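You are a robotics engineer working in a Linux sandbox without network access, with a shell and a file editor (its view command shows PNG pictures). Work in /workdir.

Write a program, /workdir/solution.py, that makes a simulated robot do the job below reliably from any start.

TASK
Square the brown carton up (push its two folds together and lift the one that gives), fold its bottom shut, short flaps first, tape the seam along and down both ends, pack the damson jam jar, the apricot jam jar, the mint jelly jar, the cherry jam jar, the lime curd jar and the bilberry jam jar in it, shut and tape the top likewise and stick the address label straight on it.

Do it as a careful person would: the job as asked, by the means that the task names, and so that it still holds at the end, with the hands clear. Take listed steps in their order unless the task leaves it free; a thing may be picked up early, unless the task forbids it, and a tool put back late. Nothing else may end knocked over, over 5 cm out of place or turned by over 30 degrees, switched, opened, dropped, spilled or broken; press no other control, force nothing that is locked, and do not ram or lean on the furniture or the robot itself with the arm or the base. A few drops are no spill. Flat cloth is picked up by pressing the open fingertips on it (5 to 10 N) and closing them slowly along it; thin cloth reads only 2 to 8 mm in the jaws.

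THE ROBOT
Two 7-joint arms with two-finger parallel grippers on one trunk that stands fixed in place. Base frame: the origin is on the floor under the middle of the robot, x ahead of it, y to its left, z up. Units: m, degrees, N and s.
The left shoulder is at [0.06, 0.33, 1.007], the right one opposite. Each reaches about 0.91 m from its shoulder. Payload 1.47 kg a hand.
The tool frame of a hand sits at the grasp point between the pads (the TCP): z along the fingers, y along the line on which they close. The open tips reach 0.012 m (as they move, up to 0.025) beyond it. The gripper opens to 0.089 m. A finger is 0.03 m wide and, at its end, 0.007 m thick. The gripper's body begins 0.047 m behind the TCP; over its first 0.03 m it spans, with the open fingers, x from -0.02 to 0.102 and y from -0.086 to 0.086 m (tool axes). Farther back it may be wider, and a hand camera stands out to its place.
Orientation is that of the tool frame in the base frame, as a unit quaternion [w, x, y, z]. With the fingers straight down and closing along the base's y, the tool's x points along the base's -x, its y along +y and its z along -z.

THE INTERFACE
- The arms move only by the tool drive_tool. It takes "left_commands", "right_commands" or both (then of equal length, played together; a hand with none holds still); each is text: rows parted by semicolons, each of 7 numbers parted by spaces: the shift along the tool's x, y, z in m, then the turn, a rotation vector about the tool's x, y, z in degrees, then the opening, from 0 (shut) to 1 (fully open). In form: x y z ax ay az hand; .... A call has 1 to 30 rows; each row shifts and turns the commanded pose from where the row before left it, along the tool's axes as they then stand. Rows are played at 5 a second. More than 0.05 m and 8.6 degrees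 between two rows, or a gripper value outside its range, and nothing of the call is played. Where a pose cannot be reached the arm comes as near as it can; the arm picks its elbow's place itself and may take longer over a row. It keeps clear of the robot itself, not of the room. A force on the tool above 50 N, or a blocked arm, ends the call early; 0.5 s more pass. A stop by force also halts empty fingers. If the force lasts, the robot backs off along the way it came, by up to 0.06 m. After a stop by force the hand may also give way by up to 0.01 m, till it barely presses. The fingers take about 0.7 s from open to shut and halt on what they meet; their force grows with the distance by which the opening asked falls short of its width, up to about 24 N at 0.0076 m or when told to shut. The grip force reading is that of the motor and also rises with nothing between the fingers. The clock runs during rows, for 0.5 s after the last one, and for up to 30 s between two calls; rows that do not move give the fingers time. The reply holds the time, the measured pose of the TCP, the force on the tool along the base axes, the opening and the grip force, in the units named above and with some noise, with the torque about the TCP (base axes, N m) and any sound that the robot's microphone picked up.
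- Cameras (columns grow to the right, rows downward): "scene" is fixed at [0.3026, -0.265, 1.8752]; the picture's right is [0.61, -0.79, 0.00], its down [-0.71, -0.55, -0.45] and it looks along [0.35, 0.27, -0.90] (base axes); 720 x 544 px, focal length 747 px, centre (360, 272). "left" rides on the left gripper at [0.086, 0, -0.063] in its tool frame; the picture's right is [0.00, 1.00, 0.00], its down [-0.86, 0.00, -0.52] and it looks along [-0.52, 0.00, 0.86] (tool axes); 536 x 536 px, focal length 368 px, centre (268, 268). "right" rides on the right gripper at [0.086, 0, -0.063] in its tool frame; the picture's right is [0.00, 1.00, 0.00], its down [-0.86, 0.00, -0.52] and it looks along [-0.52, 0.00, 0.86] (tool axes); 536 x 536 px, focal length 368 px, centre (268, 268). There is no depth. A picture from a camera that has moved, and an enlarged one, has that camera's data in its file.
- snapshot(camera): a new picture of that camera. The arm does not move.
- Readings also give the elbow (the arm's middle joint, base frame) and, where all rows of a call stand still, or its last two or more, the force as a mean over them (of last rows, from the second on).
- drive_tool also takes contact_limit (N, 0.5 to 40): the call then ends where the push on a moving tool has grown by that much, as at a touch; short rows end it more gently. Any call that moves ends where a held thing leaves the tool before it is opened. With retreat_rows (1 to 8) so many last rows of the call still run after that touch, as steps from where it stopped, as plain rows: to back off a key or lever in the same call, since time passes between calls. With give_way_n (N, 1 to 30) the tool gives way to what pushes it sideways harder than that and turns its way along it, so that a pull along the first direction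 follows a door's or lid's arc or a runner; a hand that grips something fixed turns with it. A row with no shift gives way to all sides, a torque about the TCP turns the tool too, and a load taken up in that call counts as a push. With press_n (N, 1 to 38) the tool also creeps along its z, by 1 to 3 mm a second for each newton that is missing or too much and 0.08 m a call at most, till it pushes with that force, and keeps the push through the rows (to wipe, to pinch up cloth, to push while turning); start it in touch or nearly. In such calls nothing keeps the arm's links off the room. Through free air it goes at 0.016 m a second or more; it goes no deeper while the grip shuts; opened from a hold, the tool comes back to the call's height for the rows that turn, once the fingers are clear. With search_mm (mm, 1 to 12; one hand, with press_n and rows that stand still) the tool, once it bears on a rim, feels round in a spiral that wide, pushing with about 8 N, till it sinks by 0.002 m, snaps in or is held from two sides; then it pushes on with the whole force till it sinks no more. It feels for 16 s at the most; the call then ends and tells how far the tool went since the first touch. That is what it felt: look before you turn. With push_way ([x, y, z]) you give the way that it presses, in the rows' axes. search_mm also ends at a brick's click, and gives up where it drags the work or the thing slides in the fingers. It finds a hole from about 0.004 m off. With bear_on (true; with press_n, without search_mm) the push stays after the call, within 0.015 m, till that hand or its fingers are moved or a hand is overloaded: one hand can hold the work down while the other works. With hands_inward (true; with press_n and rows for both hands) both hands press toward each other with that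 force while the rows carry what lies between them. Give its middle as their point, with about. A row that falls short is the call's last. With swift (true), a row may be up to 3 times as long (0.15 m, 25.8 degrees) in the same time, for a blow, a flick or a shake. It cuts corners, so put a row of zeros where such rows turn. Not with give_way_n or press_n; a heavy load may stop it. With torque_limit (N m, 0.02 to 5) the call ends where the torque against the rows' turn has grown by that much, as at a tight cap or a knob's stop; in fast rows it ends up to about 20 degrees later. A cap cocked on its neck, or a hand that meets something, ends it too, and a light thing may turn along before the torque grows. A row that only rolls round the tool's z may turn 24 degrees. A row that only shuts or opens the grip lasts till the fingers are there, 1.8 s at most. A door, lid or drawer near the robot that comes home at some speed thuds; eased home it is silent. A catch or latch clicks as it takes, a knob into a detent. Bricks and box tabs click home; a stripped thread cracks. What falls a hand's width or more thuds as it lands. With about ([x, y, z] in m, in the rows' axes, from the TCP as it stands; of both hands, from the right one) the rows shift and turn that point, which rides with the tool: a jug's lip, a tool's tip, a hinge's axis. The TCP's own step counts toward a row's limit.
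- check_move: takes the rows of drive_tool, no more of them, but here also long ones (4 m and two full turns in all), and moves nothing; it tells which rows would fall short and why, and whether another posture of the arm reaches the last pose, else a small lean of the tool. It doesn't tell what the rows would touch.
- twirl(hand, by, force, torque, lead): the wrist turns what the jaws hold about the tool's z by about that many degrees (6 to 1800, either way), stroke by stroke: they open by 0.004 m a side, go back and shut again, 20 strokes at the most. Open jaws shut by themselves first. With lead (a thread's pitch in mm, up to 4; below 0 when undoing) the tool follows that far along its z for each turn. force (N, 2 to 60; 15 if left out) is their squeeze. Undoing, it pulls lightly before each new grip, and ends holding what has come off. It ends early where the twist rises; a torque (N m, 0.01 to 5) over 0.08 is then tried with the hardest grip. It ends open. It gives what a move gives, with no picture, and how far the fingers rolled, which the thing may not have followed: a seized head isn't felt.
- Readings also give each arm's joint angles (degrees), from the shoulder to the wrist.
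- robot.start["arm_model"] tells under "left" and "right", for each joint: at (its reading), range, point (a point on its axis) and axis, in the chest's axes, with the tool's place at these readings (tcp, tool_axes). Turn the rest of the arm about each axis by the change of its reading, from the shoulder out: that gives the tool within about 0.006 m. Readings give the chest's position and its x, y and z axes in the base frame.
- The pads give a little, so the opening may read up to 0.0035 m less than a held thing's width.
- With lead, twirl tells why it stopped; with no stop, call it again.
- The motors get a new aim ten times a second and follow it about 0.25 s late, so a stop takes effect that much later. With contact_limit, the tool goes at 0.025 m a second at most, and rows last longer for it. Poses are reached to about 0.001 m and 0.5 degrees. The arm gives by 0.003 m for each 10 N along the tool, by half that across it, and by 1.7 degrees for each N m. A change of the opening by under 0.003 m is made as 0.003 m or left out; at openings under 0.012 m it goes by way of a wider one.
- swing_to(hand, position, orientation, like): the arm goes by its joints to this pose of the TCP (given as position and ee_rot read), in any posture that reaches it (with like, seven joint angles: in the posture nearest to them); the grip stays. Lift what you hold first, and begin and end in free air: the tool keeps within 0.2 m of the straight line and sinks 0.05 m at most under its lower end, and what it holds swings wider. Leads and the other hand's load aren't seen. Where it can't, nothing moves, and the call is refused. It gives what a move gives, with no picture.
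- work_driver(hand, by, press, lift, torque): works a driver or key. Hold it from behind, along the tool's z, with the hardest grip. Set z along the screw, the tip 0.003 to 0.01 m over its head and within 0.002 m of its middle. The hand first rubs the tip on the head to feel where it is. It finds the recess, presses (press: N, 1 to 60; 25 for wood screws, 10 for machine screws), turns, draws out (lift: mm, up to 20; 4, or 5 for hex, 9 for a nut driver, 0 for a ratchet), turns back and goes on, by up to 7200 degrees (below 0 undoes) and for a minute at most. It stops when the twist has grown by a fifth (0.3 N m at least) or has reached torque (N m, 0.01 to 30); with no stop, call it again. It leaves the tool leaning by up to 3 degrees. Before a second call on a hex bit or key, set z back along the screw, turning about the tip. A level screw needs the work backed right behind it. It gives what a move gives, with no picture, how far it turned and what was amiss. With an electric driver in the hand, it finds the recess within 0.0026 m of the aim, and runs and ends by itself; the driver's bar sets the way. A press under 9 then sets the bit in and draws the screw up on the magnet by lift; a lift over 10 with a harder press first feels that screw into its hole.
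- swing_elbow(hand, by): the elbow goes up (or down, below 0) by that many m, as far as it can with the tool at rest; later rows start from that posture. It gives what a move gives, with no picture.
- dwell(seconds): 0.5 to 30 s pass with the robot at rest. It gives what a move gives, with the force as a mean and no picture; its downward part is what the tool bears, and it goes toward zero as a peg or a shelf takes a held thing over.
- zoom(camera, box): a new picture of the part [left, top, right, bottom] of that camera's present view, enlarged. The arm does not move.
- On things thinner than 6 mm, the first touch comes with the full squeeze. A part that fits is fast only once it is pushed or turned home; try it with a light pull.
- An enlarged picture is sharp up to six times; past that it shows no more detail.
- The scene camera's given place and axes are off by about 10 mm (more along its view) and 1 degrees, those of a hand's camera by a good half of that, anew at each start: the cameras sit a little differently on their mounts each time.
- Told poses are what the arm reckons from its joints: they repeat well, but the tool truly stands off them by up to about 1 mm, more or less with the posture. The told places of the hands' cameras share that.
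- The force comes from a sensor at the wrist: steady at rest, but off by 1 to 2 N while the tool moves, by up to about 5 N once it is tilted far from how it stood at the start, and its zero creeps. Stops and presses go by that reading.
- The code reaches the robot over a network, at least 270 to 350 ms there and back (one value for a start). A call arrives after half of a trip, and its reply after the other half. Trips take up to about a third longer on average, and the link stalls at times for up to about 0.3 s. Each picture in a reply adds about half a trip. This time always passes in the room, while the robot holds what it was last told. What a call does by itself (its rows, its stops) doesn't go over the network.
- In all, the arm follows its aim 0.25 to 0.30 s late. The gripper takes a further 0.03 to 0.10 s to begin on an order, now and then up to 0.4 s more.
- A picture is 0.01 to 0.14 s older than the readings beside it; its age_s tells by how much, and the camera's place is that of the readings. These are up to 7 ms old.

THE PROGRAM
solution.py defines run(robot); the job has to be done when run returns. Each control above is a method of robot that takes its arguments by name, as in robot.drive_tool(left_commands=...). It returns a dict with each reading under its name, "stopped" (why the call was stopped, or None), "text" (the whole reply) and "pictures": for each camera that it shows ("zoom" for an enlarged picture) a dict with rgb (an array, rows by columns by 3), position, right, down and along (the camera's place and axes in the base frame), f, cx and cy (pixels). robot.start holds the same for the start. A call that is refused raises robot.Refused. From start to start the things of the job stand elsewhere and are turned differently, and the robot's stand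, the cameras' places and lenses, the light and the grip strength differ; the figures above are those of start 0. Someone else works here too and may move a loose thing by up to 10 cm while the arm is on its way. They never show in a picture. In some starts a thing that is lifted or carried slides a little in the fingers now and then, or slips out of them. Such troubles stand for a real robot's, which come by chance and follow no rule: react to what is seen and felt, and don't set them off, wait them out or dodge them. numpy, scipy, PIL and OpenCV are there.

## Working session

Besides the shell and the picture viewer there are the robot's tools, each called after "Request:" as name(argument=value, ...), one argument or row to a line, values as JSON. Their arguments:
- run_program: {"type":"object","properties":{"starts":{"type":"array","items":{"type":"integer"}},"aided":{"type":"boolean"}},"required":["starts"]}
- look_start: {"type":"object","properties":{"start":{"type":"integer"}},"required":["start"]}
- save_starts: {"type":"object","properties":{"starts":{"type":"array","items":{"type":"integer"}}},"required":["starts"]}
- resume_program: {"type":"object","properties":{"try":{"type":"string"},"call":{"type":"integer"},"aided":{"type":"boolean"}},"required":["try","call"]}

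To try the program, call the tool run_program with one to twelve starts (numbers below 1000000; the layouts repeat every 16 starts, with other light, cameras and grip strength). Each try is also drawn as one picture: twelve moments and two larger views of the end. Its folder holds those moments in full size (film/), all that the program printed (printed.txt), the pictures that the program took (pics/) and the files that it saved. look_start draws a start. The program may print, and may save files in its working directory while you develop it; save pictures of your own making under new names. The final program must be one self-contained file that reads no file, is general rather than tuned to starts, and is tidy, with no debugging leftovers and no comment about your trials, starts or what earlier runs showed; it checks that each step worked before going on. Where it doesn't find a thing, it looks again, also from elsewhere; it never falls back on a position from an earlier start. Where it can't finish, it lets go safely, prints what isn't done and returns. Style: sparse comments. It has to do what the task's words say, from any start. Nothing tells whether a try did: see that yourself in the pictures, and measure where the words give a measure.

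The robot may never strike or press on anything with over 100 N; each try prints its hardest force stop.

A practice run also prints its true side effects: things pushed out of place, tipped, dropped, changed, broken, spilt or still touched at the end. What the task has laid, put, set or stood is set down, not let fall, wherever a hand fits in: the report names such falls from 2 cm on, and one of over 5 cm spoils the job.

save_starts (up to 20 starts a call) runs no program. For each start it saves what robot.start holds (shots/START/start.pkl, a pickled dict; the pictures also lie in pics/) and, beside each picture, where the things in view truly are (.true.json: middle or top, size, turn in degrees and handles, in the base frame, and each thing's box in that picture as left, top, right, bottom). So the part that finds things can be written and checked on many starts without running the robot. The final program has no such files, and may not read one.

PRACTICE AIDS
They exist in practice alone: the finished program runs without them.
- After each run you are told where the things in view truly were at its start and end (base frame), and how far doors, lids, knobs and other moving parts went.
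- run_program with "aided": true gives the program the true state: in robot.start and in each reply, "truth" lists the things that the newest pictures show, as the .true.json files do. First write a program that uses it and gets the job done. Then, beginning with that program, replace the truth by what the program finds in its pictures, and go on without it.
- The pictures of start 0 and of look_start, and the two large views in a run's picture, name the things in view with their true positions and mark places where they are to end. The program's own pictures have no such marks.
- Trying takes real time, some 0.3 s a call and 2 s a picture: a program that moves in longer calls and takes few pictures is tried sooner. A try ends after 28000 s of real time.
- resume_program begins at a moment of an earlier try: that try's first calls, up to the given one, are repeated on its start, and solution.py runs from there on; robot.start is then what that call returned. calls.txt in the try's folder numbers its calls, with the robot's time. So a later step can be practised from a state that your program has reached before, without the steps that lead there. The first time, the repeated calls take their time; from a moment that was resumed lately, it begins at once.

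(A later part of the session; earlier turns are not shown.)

```bash
cd /workdir; ls dev; wc -l dev/p*.py; cat dev/b.sh; cat dev/mk.sh
```

```text
b.sh
cdata.py
dbg.py
e1.py
e2.py
fake.py
kin.py
last.sh
layouts.py
lg.sh
lib0.py
lib1.py
mk.sh
off.py
p0_core.py
p0_core.v3
p1_vision.py
p1_vision.v3
p2_job.py
p2_job.v1
p2_job.v2
p2_job.v3
p3_dev.py
sheet.py
slides.py
t1.py
t2.py
t3.py
t4.py
t5.py
t6.py
t7.py
t8.py
t9.py
top.py
vis.py
x1.py
x2.py
x3.py
  268 dev/p0_core.py
  404 dev/p1_vision.py
  784 dev/p2_job.py
  136 dev/p3_dev.py
 1592 total
#!/bin/bash
# b.sh "config line" [extra.py] : dev build
cd /workdir/dev; sed "s/^#CONFIG/$1/" p3_dev.py | sed "/^#EXTRA/r ${2:-/dev/null}" | cat p0_core.py p1_vision.py p2_job.py - > /workdir/solution.py; python3 -m py_compile /workdir/solution.py
#!/bin/bash
# usage: mk.sh file1 file2 ...
cd /workdir/dev; cat "$@" > /workdir/solution.py; python3 -m py_compile /workdir/solution.py
```

```bash
cd /workdir/dev; cat p0_core.py
```

```text
"""Erects a carton, packs six jars in it, tapes it shut and labels it."""
import colorsys
import re
from functools import partial

import cv2
import numpy as np
from scipy import ndimage
from scipy.optimize import least_squares, linear_sum_assignment
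from scipy.spatial import KDTree
from scipy.spatial.transform import Rotation

A = np.array
norm = np.linalg.norm
X, Y, Z = np.eye(3)
SIDE = {'left': 1, 'right': -1}
TABLE = 0.74
STROKE = 0.0888
WRIST = 0.247
REACH = 0.685
CAMERA = A([0.086, 0, -0.063])
GAZE = A([-0.5174, 0, 0.8557])


class Snag(Exception):
    """A step did not work out."""


class Slip(Snag):
    """A held thing has left the fingers."""


def unit(v):
    return A(v, float) / norm(v)


def cos(deg):
    return np.cos(np.radians(deg))


def sin(deg):
    return np.sin(np.radians(deg))


def wrap(deg, period=360):
    return (deg + period / 2) % period - period / 2


def heading(deg):
    return A([cos(deg), sin(deg), 0])


def azimuth(v):
    return np.degrees(np.arctan2(v[1], v[0]))


def level(p, z):
    return A([p[0], p[1], z])


def rot(axis, deg):
    return Rotation.from_rotvec(unit(axis) * deg, degrees=True).as_matrix()


def turn_between(R, S):
    return Rotation.from_matrix(R.T @ S).as_rotvec(degrees=True)


def frame(z, x):
    """Tool axes as columns, from the fingers' direction and the camera's side."""
    z = unit(z)
    x = unit(x - z * (x @ z))
    return np.column_stack([x, np.cross(z, x), z])


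def hanging(roll, tilt=(0, 0, 0)):
    """Tool axes with the fingers down and the camera toward roll, then tilted by a rotation vector."""
    return Rotation.from_rotvec(tilt, degrees=True).as_matrix() @ frame(-Z, heading(roll))


def tilt_and_roll(R):
    axis = np.cross(-Z, R[:, 2])
    tilt = axis / (norm(axis) + 1e-12) * np.degrees(np.arctan2(norm(axis), -R[2, 2]))
    return tilt, azimuth(Rotation.from_rotvec(-tilt, degrees=True).apply(R[:, 0]))


def tip(opening):
    """How far the fingertips reach beyond the TCP."""
    return np.interp(opening, [0, 0.25, 0.5, 0.75, 1], [0.025, 0.0248, 0.0235, 0.019, 0.012])


def touch(point, normal, R, opening=0.0, gap=0.0):
    """Goal that puts the fingertips on a surface."""
    reach = 0.012 * abs(R[:, 0] @ normal) + (opening * STROKE / 2 + 0.003) * abs(R[:, 1] @ normal) + 0.004
    return point - R[:, 2] * (tip(opening) - 0.004) + normal * (reach + gap), R, opening


def viewpoint(eye, target, top):
    """Goal that has the hand camera look from eye at target, with the picture's top toward top."""
    R = frame(A(target) - eye, top) @ frame(GAZE, X).T
    return eye - R @ CAMERA, R


class Arms:
    """Moves the hands through goals: (position, axes, opening), where None or nothing means unchanged."""

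    def __init__(self, robot):
        self.robot = robot
        self.last = robot.start
        self.heard = []
        self.holding, self.taken = {}, {}
        self.shoulder = {h: A(self.last['chest position']) + [0.06, 0.33 * s, 0] for h, s in SIDE.items()}
        self.aim = {h: (*self.pose(h), min(1.0, self.gap(h) / STROKE)) for h in SIDE}

    def call(self, name, **kw):
        reply = getattr(self.robot, name)(**kw)
        if 'left_position' in reply:
            self.last = reply
        for sounds in re.findall(r'heard: (.*)', reply['text']):
            self.heard += re.findall(r'\w+', sounds)
        return reply

    def pose(self, h):
        w, x, y, z = self.last[h + '_ee_rot']
        return A(self.last[h + '_position']), Rotation.from_quat([x, y, z, w]).as_matrix()

    def gap(self, h):
        return self.last[h + '_opening']

    def force(self, h):
        return A(self.last[h + '_wrist_force'])

    def stretch(self, h, p, R):
        return p - WRIST * R[:, 2] - self.shoulder[h]

    def reaches(self, h, p, R, *_):
        return norm(self.stretch(h, p, R)) < REACH

    def within_reach(self, h, p, R, opening=None):
        """The goal, with the hand tipped toward its shoulder as far as it takes to reach it."""
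        for _ in range(30):
            if self.reaches(h, p, R):
                break
            R = rot(np.cross(R[:, 2], p - self.shoulder[h]), 2) @ R
        return p, R, opening

    def swivel(self, h, start, goal):
        """Axes along a leg; wide turns go the way round that keeps the wrist off its end stop."""
        turn = turn_between(start[1], goal[1])
        if norm(turn) < 45:
            return lambda t: start[1] @ Rotation.from_rotvec(t * turn, degrees=True).as_matrix()
        ends = []
        for p, R, _ in (start, goal):
            tilt, roll = tilt_and_roll(R)
            out = azimuth(self.stretch(h, p, R) + 0.1 * X)
            wound = wrap(roll - out)
            joint = SIDE[h] * self.last[h + '_joint angles'][6]
            if R is start[1] and norm(turn_between(R, self.pose(h)[1])) < 5 and abs(wound - joint) > 270:
                wound += 360 * np.sign(joint)
            ends.append(np.r_[out + wound, tilt])
        mix = lambda t: ends[0] + t * (ends[1] - ends[0])
        return lambda t: hanging(mix(t)[0], mix(t)[1:])

    def trace(self, goals, step, turn):
        """Cuts the way into rows, drawing the wrist in where a turn would carry it out of reach."""
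        poses = {h: [self.aim[h]] for h in goals}
        for k in range(max(map(len, goals.values()))):
            legs, rows = {}, 1
            for h, way in goals.items():
                start = poses[h][-1]
                wanted = (*way[k], None, None, None) if k < len(way) else (None,) * 3
                goal = [a if b is None else b for a, b in zip(start, wanted)]
                axes = self.swivel(h, start, goal)
                swept = 10 * max(norm(turn_between(axes(t), axes(t + 0.1))) for t in (0, 0.45, 0.9))
                rows = max(rows, int(np.ceil(max(norm(goal[0] - start[0]) / step, swept / turn) - 1e-3)))
                legs[h] = start, goal, axes
            for h, (start, goal, axes) in legs.items():
                most = max(REACH - 0.01, *(norm(self.stretch(h, p, R)) for p, R, _ in (start, goal)))
                for t in np.arange(1, rows + 1) / rows:
                    p, R = start[0] + t * (goal[0] - start[0]), axes(t)
                    out = self.stretch(h, p, R)
                    poses[h].append((p - out * max(0, 1 - most / norm(out)), R, start[2] + t * (goal[2] - start[2])))
        return poses

    def go(self, goals, step=0.04, turn=8.0, hold=0, **options):
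        """Plays the hands' lists of goals together. Tells whether a touch ended the move."""
        poses = self.trace(goals, step, turn)
        for way in poses.values():
            way += [way[-1]] * hold
        total = len(way) - 1
        for first in range(0, total, 30):
            rows = {h + '_commands': ';'.join(map(self.row, way[first:first + 30], way[first + 1:])) for h, way in poses.items()}
            reply = self.call('drive_tool', **rows, **options)
            stopped = reply['stopped']
            at = re.search(r'stopped in row (\d+)', reply['text'])
            done = min(first + (int(at[1]) if at else 30), total)
            self.aim.update({h: way[done] for h, way in poses.items()})
            if not stopped and 'out of reach' not in reply['text']:
                self.check_holds()
                continue
            # Any stop takes the push off both hands.
            pushing = {h: [aim] for h, aim in self.aim.items() if h not in poses and norm(aim[0] - self.pose(h)[0]) > 0.003}
            self.aim = {h: (*self.pose(h), aim[2]) for h, aim in self.aim.items()}
            self.check_holds()
            if not stopped or 'contact_limit' not in options and 'left the tool' not in stopped:
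                raise Snag(stopped or 'a hand did not reach its goal')
            if 'left the tool' in stopped:
                rest = {h: way[done:] for h, way in poses.items()}
                return self.go({**pushing, **rest}, min(0.045, max(step, 0.01) * 1.1), 8.3, **options)
            if pushing:
                self.go(pushing)
            return True
        return False

    def check_holds(self):
        for h, width in self.holding.items():
            if self.gap(h) < width - 0.008:
                del self.holding[h]
                raise Slip('a thing slipped out of the %s hand' % h)

    @staticmethod
    def row(a, b):
        return ' '.join('%.5f' % v for v in (*a[1].T @ (b[0] - a[0]), *turn_between(a[1], b[1]), b[2]))

    def move(self, h, p=None, R=None, opening=None, **options):
        return self.go({h: [(p, R, opening)]}, **options)

    def both(self, steps, **options):
        return self.go({h: [s[h] for s in steps] for h in SIDE}, **options)

    def shifted(self, h, by):
        return (self.aim[h][0] + by,)

    def raised(self, h, z):
        """Goal straight above the hand, no lower than z."""
        p, R, _ = self.aim[h]
        return self.within_reach(h, level(p, max(p[2], z)), R)

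    def check_clasp(self, least):
        across = unit(level(self.aim['left'][0] - self.aim['right'][0], 0))
        if min(s * self.force(h) @ across for h, s in SIDE.items()) < least:
            raise Snag('the carton is not between the hands')

    def snap(self, camera):
        return self.call('snapshot', camera=camera)['pictures'][camera]

    def grip(self, h, width):
        self.move(h, opening=max(0, width - 0.016) / STROKE, hold=4)
        if abs(self.gap(h) - width) > 0.005:
            raise Snag('the %s hand missed its grip' % h)
        self.holding[h], self.taken[h] = width, self.aim[h][:2]

    def release(self, h, gap):
        self.holding.pop(h, None)
        self.move(h, opening=gap / STROKE, hold=3)

    def rest(self):
        """Brings both hands to their resting places, with the elbows up."""
        homes = {h: (A([0.42, 0.33 * s, 1.12]), hanging(0), 1.0) for h, s in SIDE.items()}
        self.go({h: [self.raised(h, 1.08), homes[h]] for h in SIDE})
        for h, (p, R, _) in homes.items():
            if abs(A(self.last[h + '_joint angles'])[[0, 2, 4]]).max() > 25:
                x, y, z, w = Rotation.from_matrix(R).as_quat()
                try:
                    self.call('swing_to', hand=h, position=p.tolist(), orientation=[w, x, y, z], like=[0, 0, 0, 110, 0, 70, 0])
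                    self.aim[h] = (*self.pose(h), 1.0)
                except self.robot.Refused:
                    pass
```

```bash
cd /workdir/dev; cat p1_vision.py
```

```text
JARS = {'damson jam': 262, 'apricot jam': 33, 'mint jelly': 145, 'cherry jam': 357, 'lime curd': 54, 'bilberry jam': 214}
LID = 0.805
LID_RADIUS = 0.023
HUB, HUB_RADIUS = A([-0.1055, 0.058, 0.798]), 0.0365
# The carton is measured from the middle of its walls, with x along the seam.
LONG, WIDE, HIGH = 0.123, 0.089, 0.0525


def ring(count):
    angles = np.arange(count) * 360 / count
    return np.column_stack([cos(angles), sin(angles), np.zeros(count)])


def blur(image, sigma):
    return cv2.GaussianBlur(image, (0, 0), sigma)


def sample(image, uv):
    """Interpolated values of an image at (column, row) places."""
    flat = np.float32(uv).reshape(-1, 2)
    size = len(flat)
    grid = np.resize(flat, (-(-size // 1000), 1000, 2))
    values = cv2.remap(image, grid, None, cv2.INTER_LINEAR, borderMode=cv2.BORDER_REPLICATE)
    return values.reshape(-1, *image.shape[2:])[:size].reshape(*uv.shape[:-1], *image.shape[2:])


def tones(rgb):
    """Lightness, redness and yellowness, as logarithms so that the light's strength drops out."""
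    r, g, b = np.moveaxis(np.log(rgb + 8), -1, 0)
    return np.stack([(r + g + b) / 3, r - g, g - b], -1)


def peaks(score, least, apart):
    rows, columns = np.nonzero((score >= ndimage.maximum_filter(score, apart)) & (score > least))
    return sorted(zip(rows, columns), key=lambda at: -score[at])


class View:
    """A hand camera's picture, with the camera's place corrected for how it sits on its mount."""

    def __init__(self, picture, hand, gap, mount):
        self.hand = hand
        self.rgb = np.float32(picture['rgb'])
        self.smoothed = {}
        self.told = A(picture['position']), np.column_stack([picture[k] for k in ('right', 'down', 'along')])
        self.f, self.centre = picture['f'], A([picture['cx'], picture['cy']])
        self.remount(mount)
        self.open = self.clear_of_fingers(gap)

    def remount(self, mount):
        self.eye = self.told[0] + self.told[1] @ mount[:3]
        self.axes = self.told[1] @ Rotation.from_rotvec(mount[3:]).as_matrix()

    def clear_of_fingers(self, gap):
        mask = np.ones(self.rgb.shape[:2], np.float32)
        axes = np.column_stack([Y, np.cross(GAZE, Y), GAZE])
        for s in (-1, 1):
            corners = A([[x, s * (gap / 2 + y), z] for x in (-0.016, 0.016)
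                         for y, z in ((0, tip(gap / STROKE)), (0.008, tip(gap / STROKE)), (0.03, -0.04), (-0.01, -0.05))])
            seen = (corners - CAMERA) @ axes
            cv2.fillConvexPoly(mask, cv2.convexHull(np.int32(self.centre + self.f * seen[:, :2] / seen[:, 2:])), 0)
        mask = cv2.erode(mask, np.ones((45, 45)))
        mask[:2] = mask[-2:] = mask[:, :2] = mask[:, -2:] = 0
        return mask

    def project(self, points):
        seen = (points - self.eye) @ self.axes
        return self.centre + self.f * seen[..., :2] / np.maximum(seen[..., 2:], 1e-3)

    def on_plane(self, uv, z):
        ray = self.axes @ np.r_[(uv - self.centre) / self.f, 1]
        return self.eye + ray * (z - self.eye[2]) / ray[2]

    def colours(self, points):
        return sample(self.rgb, self.project(points))

    def tones(self, sigma):
        if sigma not in self.smoothed:
            self.smoothed[sigma] = blur(tones(self.rgb), sigma)
        return self.smoothed[sigma]

    def shows(self, points):
        return sample(self.open, self.project(points)) > 0.99

    def overhead(self, z, pitch, reach=0.42):
        """The picture laid on a level plane: places, colours and where they are valid."""
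        steps = np.arange(-reach, reach, pitch)
        x, y = np.meshgrid(self.eye[0] + steps, self.eye[1] + steps, indexing='ij')
        places = np.dstack([x, y, np.full_like(x, z)])
        return places, self.colours(places), self.shows(places)


def disc_contrast(image, inner, outer):
    """How far an image falls off outward, on all but a few sides, around each pixel."""
    at = lambda shift: np.roll(image, tuple(-np.round(shift[:2]).astype(int)), (0, 1))
    falls = np.sort([at(inner * d) - at(outer * d) for d in ring(16)], 0)
    return falls[2:8].mean(0)


def fit_circle(view, centre, radius, channel, slack=0.005):
    """Middle of a level disc that is brighter in channel than what lies round it, and the share of its rim found."""
    spokes = ring(48)
    radii = radius + np.arange(-slack, slack, 0.00025)
    for _ in range(2):
        profile = channel(view.colours(centre + spokes[:, None] * radii[:, None]))
        fall = -ndimage.gaussian_filter(profile, (0.7, 3), order=(0, 1), mode=('wrap', 'nearest'))
        found = radii[fall.argmax(1)] - radius
        miss = lambda q: spokes[:, :2] @ q[:2] + q[2] - found
        fit = least_squares(miss, np.zeros(3), loss='cauchy', f_scale=0.0005)
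        centre = centre + np.r_[fit.x[:2], 0]
    return centre, np.mean(abs(fit.fun) < 0.0012) * (abs(fit.x[2]) < 0.002)


def gingham(view, centre):
    """How strongly a disc is chequered, the colour that its dark checks take away, and how white it is."""
    steps = np.arange(-16, 16) * 0.001
    offsets = np.dstack([*np.meshgrid(steps, steps), np.zeros((32, 32))])
    patch = view.colours(centre + offsets)
    grey = patch.sum(2)
    window = np.outer(np.hanning(32), np.hanning(32))
    power = abs(np.fft.fft2((grey - grey.mean()) * window, (128, 128))) ** 2
    waves = np.hypot(*np.meshgrid(*[np.fft.fftfreq(128)] * 2))
    crossed = np.minimum(power, np.roll(np.rot90(power), 1, 0))
    checks = crossed[(waves > 1 / 10) & (waves < 1 / 7)].max() / power.sum() * 100
    low, high = np.quantile(grey, [0.3, 0.7])
    light, dark = patch[grey >= high].mean(0), patch[grey <= low].mean(0)
    return checks, 1 - dark / light, np.median(patch.min(2))


def mismatch(name, hues):
    """How far the hues seen on a lid lie from that of the named jar."""
    return np.median([abs(wrap(hue - JARS[name])) for hue in hues if hue is not None] or [25])


def find_lids(view, z=LID):
    """Middles and hues of the jar lids that a picture shows. A lid in glare has no hue."""
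    pitch = 0.002
    places, rgb, valid = view.overhead(z, pitch)
    blue = blur(rgb[..., 2], 1.1)
    score = disc_contrast(blue, 0.018 / pitch, 0.028 / pitch) / (blur(blue, 4) + 20) * ndimage.minimum_filter(valid, 27)
    lids = []
    for at in peaks(score, 0.05, 15)[:12]:
        centre, rim = fit_circle(view, places[at], LID_RADIUS, lambda c: c[..., 2] + 0.5 * c[..., 1])
        checks, tint, white = gingham(view, centre)
        chequered = checks > 0.22 and tint.max() > 0.04
        if (chequered and rim > 0.45 or white > 235 and rim > 0.7) and all(norm(centre - other) > 0.03 for other, _ in lids):
            lids.append((centre, 360 * colorsys.rgb_to_hsv(*1 - tint)[0] if chequered else None))
    return lids


def gather(sightings, within):
    """Groups sightings, each of which begins with a place, by that place."""
    groups = []
    for sighting in sightings:
        near = [g for g in groups if norm(np.mean([s[0] for s in g], 0) - sighting[0]) < within]
        if near:
            near[0].append(sighting)
        else:
            groups.append([sighting])
    return groups


def calibrate(views):
    """How the two cameras sit on their mounts, such that all pictures agree on where the lids are."""
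    groups = gather([(c, view, view.project(c)) for view in views for c, _ in find_lids(view)], 0.035)
    leeway = np.tile([0.006] * 3 + [0.012] * 3, 2)

    def miss(q):
        for view in views:
            view.remount(q[:6] if view.hand == 'left' else q[6:])
        places = [A([view.on_plane(uv, LID) for _, view, uv in group]) for group in groups]
        return np.concatenate([(p - p.mean(0)).ravel() / 0.0005 for p in places] + [0.5 * q / leeway])

    q = least_squares(miss, np.zeros(12), x_scale=leeway).x
    q = least_squares(miss, q, x_scale=leeway, loss='cauchy', f_scale=2).x
    return {'left': q[:6], 'right': q[6:]}


def place(points, poses):
    """Points of a thing's own frame, for each of its poses (x, y, yaw)."""
    x, y, yaw = np.moveaxis(A(poses, float)[..., None, :], -1, 0)
    a, b, z = np.moveaxis(A(points, float), -1, 0)
    c, s = cos(yaw), sin(yaw)
    return np.stack(np.broadcast_arrays(x + c * a - s * b, y + s * a + c * b, z), -1)


def sides(corners):
    return list(zip(corners, np.roll(corners, -1, 0)))


def rectangle(x0, x1, y0, y1, z):
    return A([[x0, y0, z], [x1, y0, z], [x1, y1, z], [x0, y1, z]])


class Outline:
    """A thing's edges, in short pieces. A step tells how the tones change from an edge's right to its left."""

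    def __init__(self, edges, step=None, panels=(), piece=0.04):
        pieces = []
        for a, b in edges:
            count = max(1, round(norm(b - a) / piece))
            along = (np.arange(4 * count) + 0.5) / (4 * count)
            pieces.append((a + along[:, None] * (b - a)).reshape(count, 4, 3))
        self.pieces = np.concatenate(pieces)
        self.step, self.panels = step, panels

    def unhidden(self, view, pose):
        points = place(self.pieces.reshape(-1, 3), pose)
        seen = view.shows(points)
        for panel in self.panels:
            corner, a, _, b = place(panel, pose)
            normal = unit(np.cross(a - corner, b - corner))
            depth = (points - corner) @ normal
            share = depth / (depth - (view.eye - corner) @ normal + 1e-9)
            hit = points + share[:, None] * (view.eye - points) - corner
            inside = [abs(hit @ side / (side @ side) - 0.5) < 0.5 - 0.003 / norm(side) for side in (a - corner, b - corner)]
            seen &= ~((abs(depth) > 0.005) & (share > 0) & (share < 1) & inside[0] & inside[1])
        return self.pieces[seen.reshape(-1, 4).all(1)]

    def strengths(self, view, pieces, poses, sigma):
        uv = view.project(place(pieces.reshape(-1, 3), poses)).reshape(len(poses), -1, 4, 2)
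        run = uv[:, :, 3:] - uv[:, :, :1]
        left = run[..., ::-1] * [1, -1] / (norm(run, axis=-1, keepdims=True) + 1e-6) * 1.2 * sigma
        change = (sample(view.tones(sigma), uv + left) - sample(view.tones(sigma), uv - left)).mean(2)
        size = norm(change * [1, 2, 2], axis=-1) if self.step is None else change @ self.step
        return size / (abs(size) + 0.15)

    def fit(self, views, pose, slack, turn):
        """The best pose within slack and turn of the given one, and how well the edges show there."""
        pose, span = A(pose, float), A([slack, slack, turn])
        radius = norm(self.pieces[..., :2], axis=-1).max()
        for sigma in (4, 2, 1, 1):
            pitch = A([1, 1, np.degrees(1 / radius)]) * min(0.0013 * sigma, span[0] / 3)
            grids = [np.arange(-n, n + 1) * p for n, p in zip(np.ceil(span / pitch), pitch)]
            poses = pose + np.stack(np.meshgrid(*grids), -1).reshape(-1, 3)
            seen = [(view, self.unhidden(view, pose)) for view in views]
            seen = [(view, pieces) for view, pieces in seen if len(pieces)]
            count = sum(len(pieces) for _, pieces in seen)
            if count < len(self.pieces) / 5:
                return pose, 0.0
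            score = np.concatenate([sum(self.strengths(view, pieces, batch, sigma).sum(1) for view, pieces in seen)
                                    for batch in np.array_split(poses, 1 + len(poses) // 2000)]) / count
            pose, span = poses[score.argmax()], 1.2 * pitch
        return pose, score.max()


class Plan:
    """The table top seen from above, put together from several pictures."""
    PITCH = 0.004

    def __init__(self, views):
        self.xs, self.ys = np.arange(0.2, 1.05, self.PITCH), np.arange(-0.8, 0.8, self.PITCH)
        x, y = np.meshgrid(self.xs, self.ys, indexing='ij')
        self.places = np.dstack([x, y, np.full_like(x, TABLE)])
        layers = np.ma.masked_array([sample(view.tones(1), view.project(self.places)) for view in views],
                                    [np.dstack([~view.shows(self.places)] * 3) for view in views])
        self.tones = np.float32(np.ma.median(layers, 0).filled(0))
        self.light, self.red, self.yellow = np.moveaxis(self.tones, -1, 0)
        self.brown = (self.yellow > 0.16) & (self.yellow > self.red - 0.12)

    def at(self, image, points):
        return sample(np.float32(image), (points[..., 1::-1] - [self.ys[0], self.xs[0]]) / self.PITCH)

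    def front_edge(self):
        share = self.brown[self.xs < 0.6][:, abs(self.ys + 0.05) < 0.5].mean(1)
        return self.xs[np.cumsum(share - 0.45).argmin()] + self.PITCH / 2

    def free_top(self, edge):
        """Places for a jar's lid that lie well inside the table's top."""
        top = ndimage.binary_closing(self.brown, iterations=3)[self.xs > edge + 0.02][:40].mean(0) > 0.4
        left, right = self.ys[ndimage.binary_opening(top, iterations=5)][[-1, 0]]
        return block([edge + 0.045, right + 0.05, LID], [0.8, left - 0.05, LID], 0.012)[::2]

    def card(self):
        """The two ends of the instruction card's foot."""
        white = (abs(self.yellow) < 0.16) & (abs(self.red) < 0.16) & (self.light > np.median(self.light[self.brown]) - 0.3)
        white &= self.places[..., 0] > self.front_edge() + 0.2
        white = ndimage.binary_opening(ndimage.binary_closing(white, iterations=2), iterations=2)
        parts, count = ndimage.label(white)
        if not count:
            return None
        part = parts == 1 + np.bincount(parts.ravel())[1:].argmax()
        columns = np.nonzero(part.any(0))[0]
        foot = self.places[part.argmax(0)[columns], columns, :2]
        if len(foot) < 50:
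            return None
        lines = [(a, unit(b - a)) for a, b in zip(foot[::2], foot[30::2])]
        on_line = max((abs((foot - a) @ [d[1], -d[0]]) < 0.007 for a, d in lines), key=np.sum)
        line, ends = np.polyfit(foot[on_line, 1], foot[on_line, 0], 1), foot[on_line][[0, -1], 1]
        return np.column_stack([np.polyval(line, ends), ends, [TABLE] * 2])


def flat_outline():
    half = [(0.133, 0.035), (0.133, 0.202), (0.05, 0.202), (0.05, 0.206)]
    half = [(0.05, -0.206), (0.05, -0.202), (0.137, -0.202), (0.137, 0.035)] + half
    corners = A([(x, y, TABLE + 0.007) for x, y in half + [(-x, y) for x, y in half[::-1]]])
    edges = [(a, b) for a, b in sides(corners) if norm(b - a) > 0.01]
    return Outline(edges, A([0, -0.5, -1.5]))


def find_flat(views):
    """Pose of the flat carton; its x runs from the bottom flaps to the top flaps."""
    plan = Plan(views)
    inner, outer = (Outline(sides(rectangle(-0.137 - m, 0.137 + m, -0.205 - m, 0.205 + m, 0)), piece=1).pieces.reshape(-1, 3) for m in (-0.01, 0.01))
    poses = np.stack(np.meshgrid(np.arange(0.44, 0.8, 0.008), np.arange(-0.3, 0.25, 0.008), np.arange(-45, 46, 3)), -1).reshape(-1, 3)
    within, without = place(inner, poses), place(outer, poses)
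    contrast = np.clip(abs(plan.at(plan.yellow, without) - plan.at(plan.yellow, within)), 0, 0.12) * plan.at(plan.brown, within)
    score = contrast.mean(1) - plan.at(plan.yellow, within).std(1)
    return flat_outline().fit(views, poses[score.argmax()], 0.012, 4)


def tube_outline(angle):
    """The opened carton lying on a long wall, with its x along the tube and its end walls at angle."""
    shift, top = 0.085 * cos(angle), TABLE + 0.004 + 0.17 * sin(angle)
    low, high = rectangle(-0.135, 0.135, shift - 0.123, shift + 0.123, TABLE), rectangle(-0.136, 0.136, -shift - 0.122, -shift + 0.122, top)
    walls = [A([low[k], low[k + 1], high[k + 1], high[k]]) for k in (0, 2)]
    return Outline(sides(low) + sides(high) + list(zip(low, high)), panels=walls + [high])


def box_outline(state, height):
    """The standing carton, with its upper flaps open, spread, folded or shut."""
    low, rim = (rectangle(-LONG, LONG, -WIDE, WIDE, z) for z in (TABLE, height + 0.051))
    panels = [A([*foot, *head[::-1]]) for foot, head in zip(sides(low), sides(rim))]
    edges = sides(low) + list(zip(low, rim))
    angles = {'open': (0, 0), 'spread': (-33, 0), 'folded': (48, 90), 'shut': (90, 90)}[state]
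    for k, (a, b) in enumerate(sides(rim)):
        angle, along = angles[k % 2], unit(b - a)
        out = (0.083 if k % 2 else 0.086) * (rot(along, -angle) @ Z)
        flap = A([a + 0.003 * along, b - 0.003 * along, b - 0.003 * along + out, a + 0.003 * along + out])
        panels.append(flap)
        edges += [(a, b)] * bool(angle) + sides(flap)[1:] * (angle < 90)
    return Outline(edges, panels=panels)


def find_tube(views, near):
    """Pose of the lying carton, how well it shows, and the angle of its walls."""
    pose, _ = tube_outline(80).fit(views, near, 0.12, 15)
    return max(((*tube_outline(angle).fit(views, pose, 0.025, 4), angle) for angle in range(60, 100, 4)), key=lambda f: f[1])


def taped_share(views, pose, top):
    """The share of the seam that is more orange than the flaps beside it."""
    line = lambda v: place([[u, v, top] for u in np.linspace(-0.11, 0.11, 23)], pose)
    taped = False
    for view in views:
        orange = [sample(view.tones(1), view.project(line(v))) @ [0, 1, 1] for v in (-0.008, 0.008, -0.05, 0.05)]
        taped |= np.minimum(*orange[:2]) - np.maximum(*orange[2:]) > 0.12
    return taped.mean()


def find_gun(views):
    """Pose of the lying tape gun: its roller's place, and the way from its handle to there."""
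    redness = lambda rgb: tones(rgb) @ np.float32([0, 1, -1])
    hubs = []
    for view in views:
        places, rgb, valid = view.overhead(HUB[2], 0.003)
        score = disc_contrast(blur(redness(rgb), 1), 9, 14) * ndimage.minimum_filter(valid, 25)
        for at in peaks(score, 0.4, 15)[:1]:
            centre, rim = fit_circle(view, places[at], HUB_RADIUS, redness)
            if rim > 0.6:
                hubs.append((centre, view))
    if not hubs:
        return None
    group = max(gather(hubs, 0.02), key=len)
    hub = np.mean([centre for centre, _ in group], 0)
    yaws = np.arange(-180, 180, 0.25)
    poses = np.column_stack([np.tile(hub[:2], (len(yaws), 1)), yaws])
    score = 0
    for _, view in group:
        lines = [place([[a, b - 0.027, 0.778] for a in np.linspace(-0.17, -0.08, 10)], poses) for b in (-0.006, 0.006, -0.019, 0.019)]
        red = [np.clip(redness(view.colours(line)), -0.1, 0.6) for line in lines]
        score += ((red[0] + red[1] - red[2] - red[3]) * view.shows(lines[0])).mean(1)
    yaw = yaws[ndimage.gaussian_filter1d(score, 6, mode='wrap').argmax()]
    return np.r_[place([-HUB], [*hub[:2], yaw])[0, :2], yaw]


def hub_gauge(view, gun):
    """A function that tells from the hand's picture how far off its place the rim of the gripped gun's hub lies."""
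    offsets = np.arange(-0.012, 0.012, 0.0002)
    spokes = view.project(place(HUB + ring(48)[26:33, None] * (HUB_RADIUS + offsets[:, None]), gun))
    return lambda later: offsets[np.diff(sample(later.tones(8), spokes) @ [0, 1, -1]).argmin(1)]


def find_label(views, z=0.816, near=None):
    """Pose of the label, with its x from the bar code to the heading."""
    white = Outline(sides(rectangle(-0.057, 0.057, -0.038, 0.038, z)), A([0.5, -0.5, -0.5]))
    band = Outline(sides(rectangle(-0.024, -0.008, -0.033, 0.033, z)), A([0, 1, -0.5]))
    found = []
    for view in views:
        places, rgb, valid = view.overhead(z, 0.004)
        blue = np.log(rgb[..., 2] + 30)
        score = disc_contrast(blur(blue, 2), 6, 16) * ndimage.minimum_filter(valid, 15)
        for at in peaks(score, 0.15, 15)[:3] if near is None else [None]:
            pose, fit = white.fit([view], [*(places[at] if near is None else near)[:2], 0], 0.025, 90)
            ways = A([pose, pose + [0, 0, 180]])
            red = band.strengths(view, band.pieces, ways, 4).mean(1)
            found.append((fit + red.max(), ways[red.argmax()]))
    if not found:
        return None, 0
    score, pose = max(found, key=lambda f: f[0])
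    pose, fit = white.fit(views, pose, 0.004, 3)
    return np.r_[pose[:2], wrap(pose[2])], score
```

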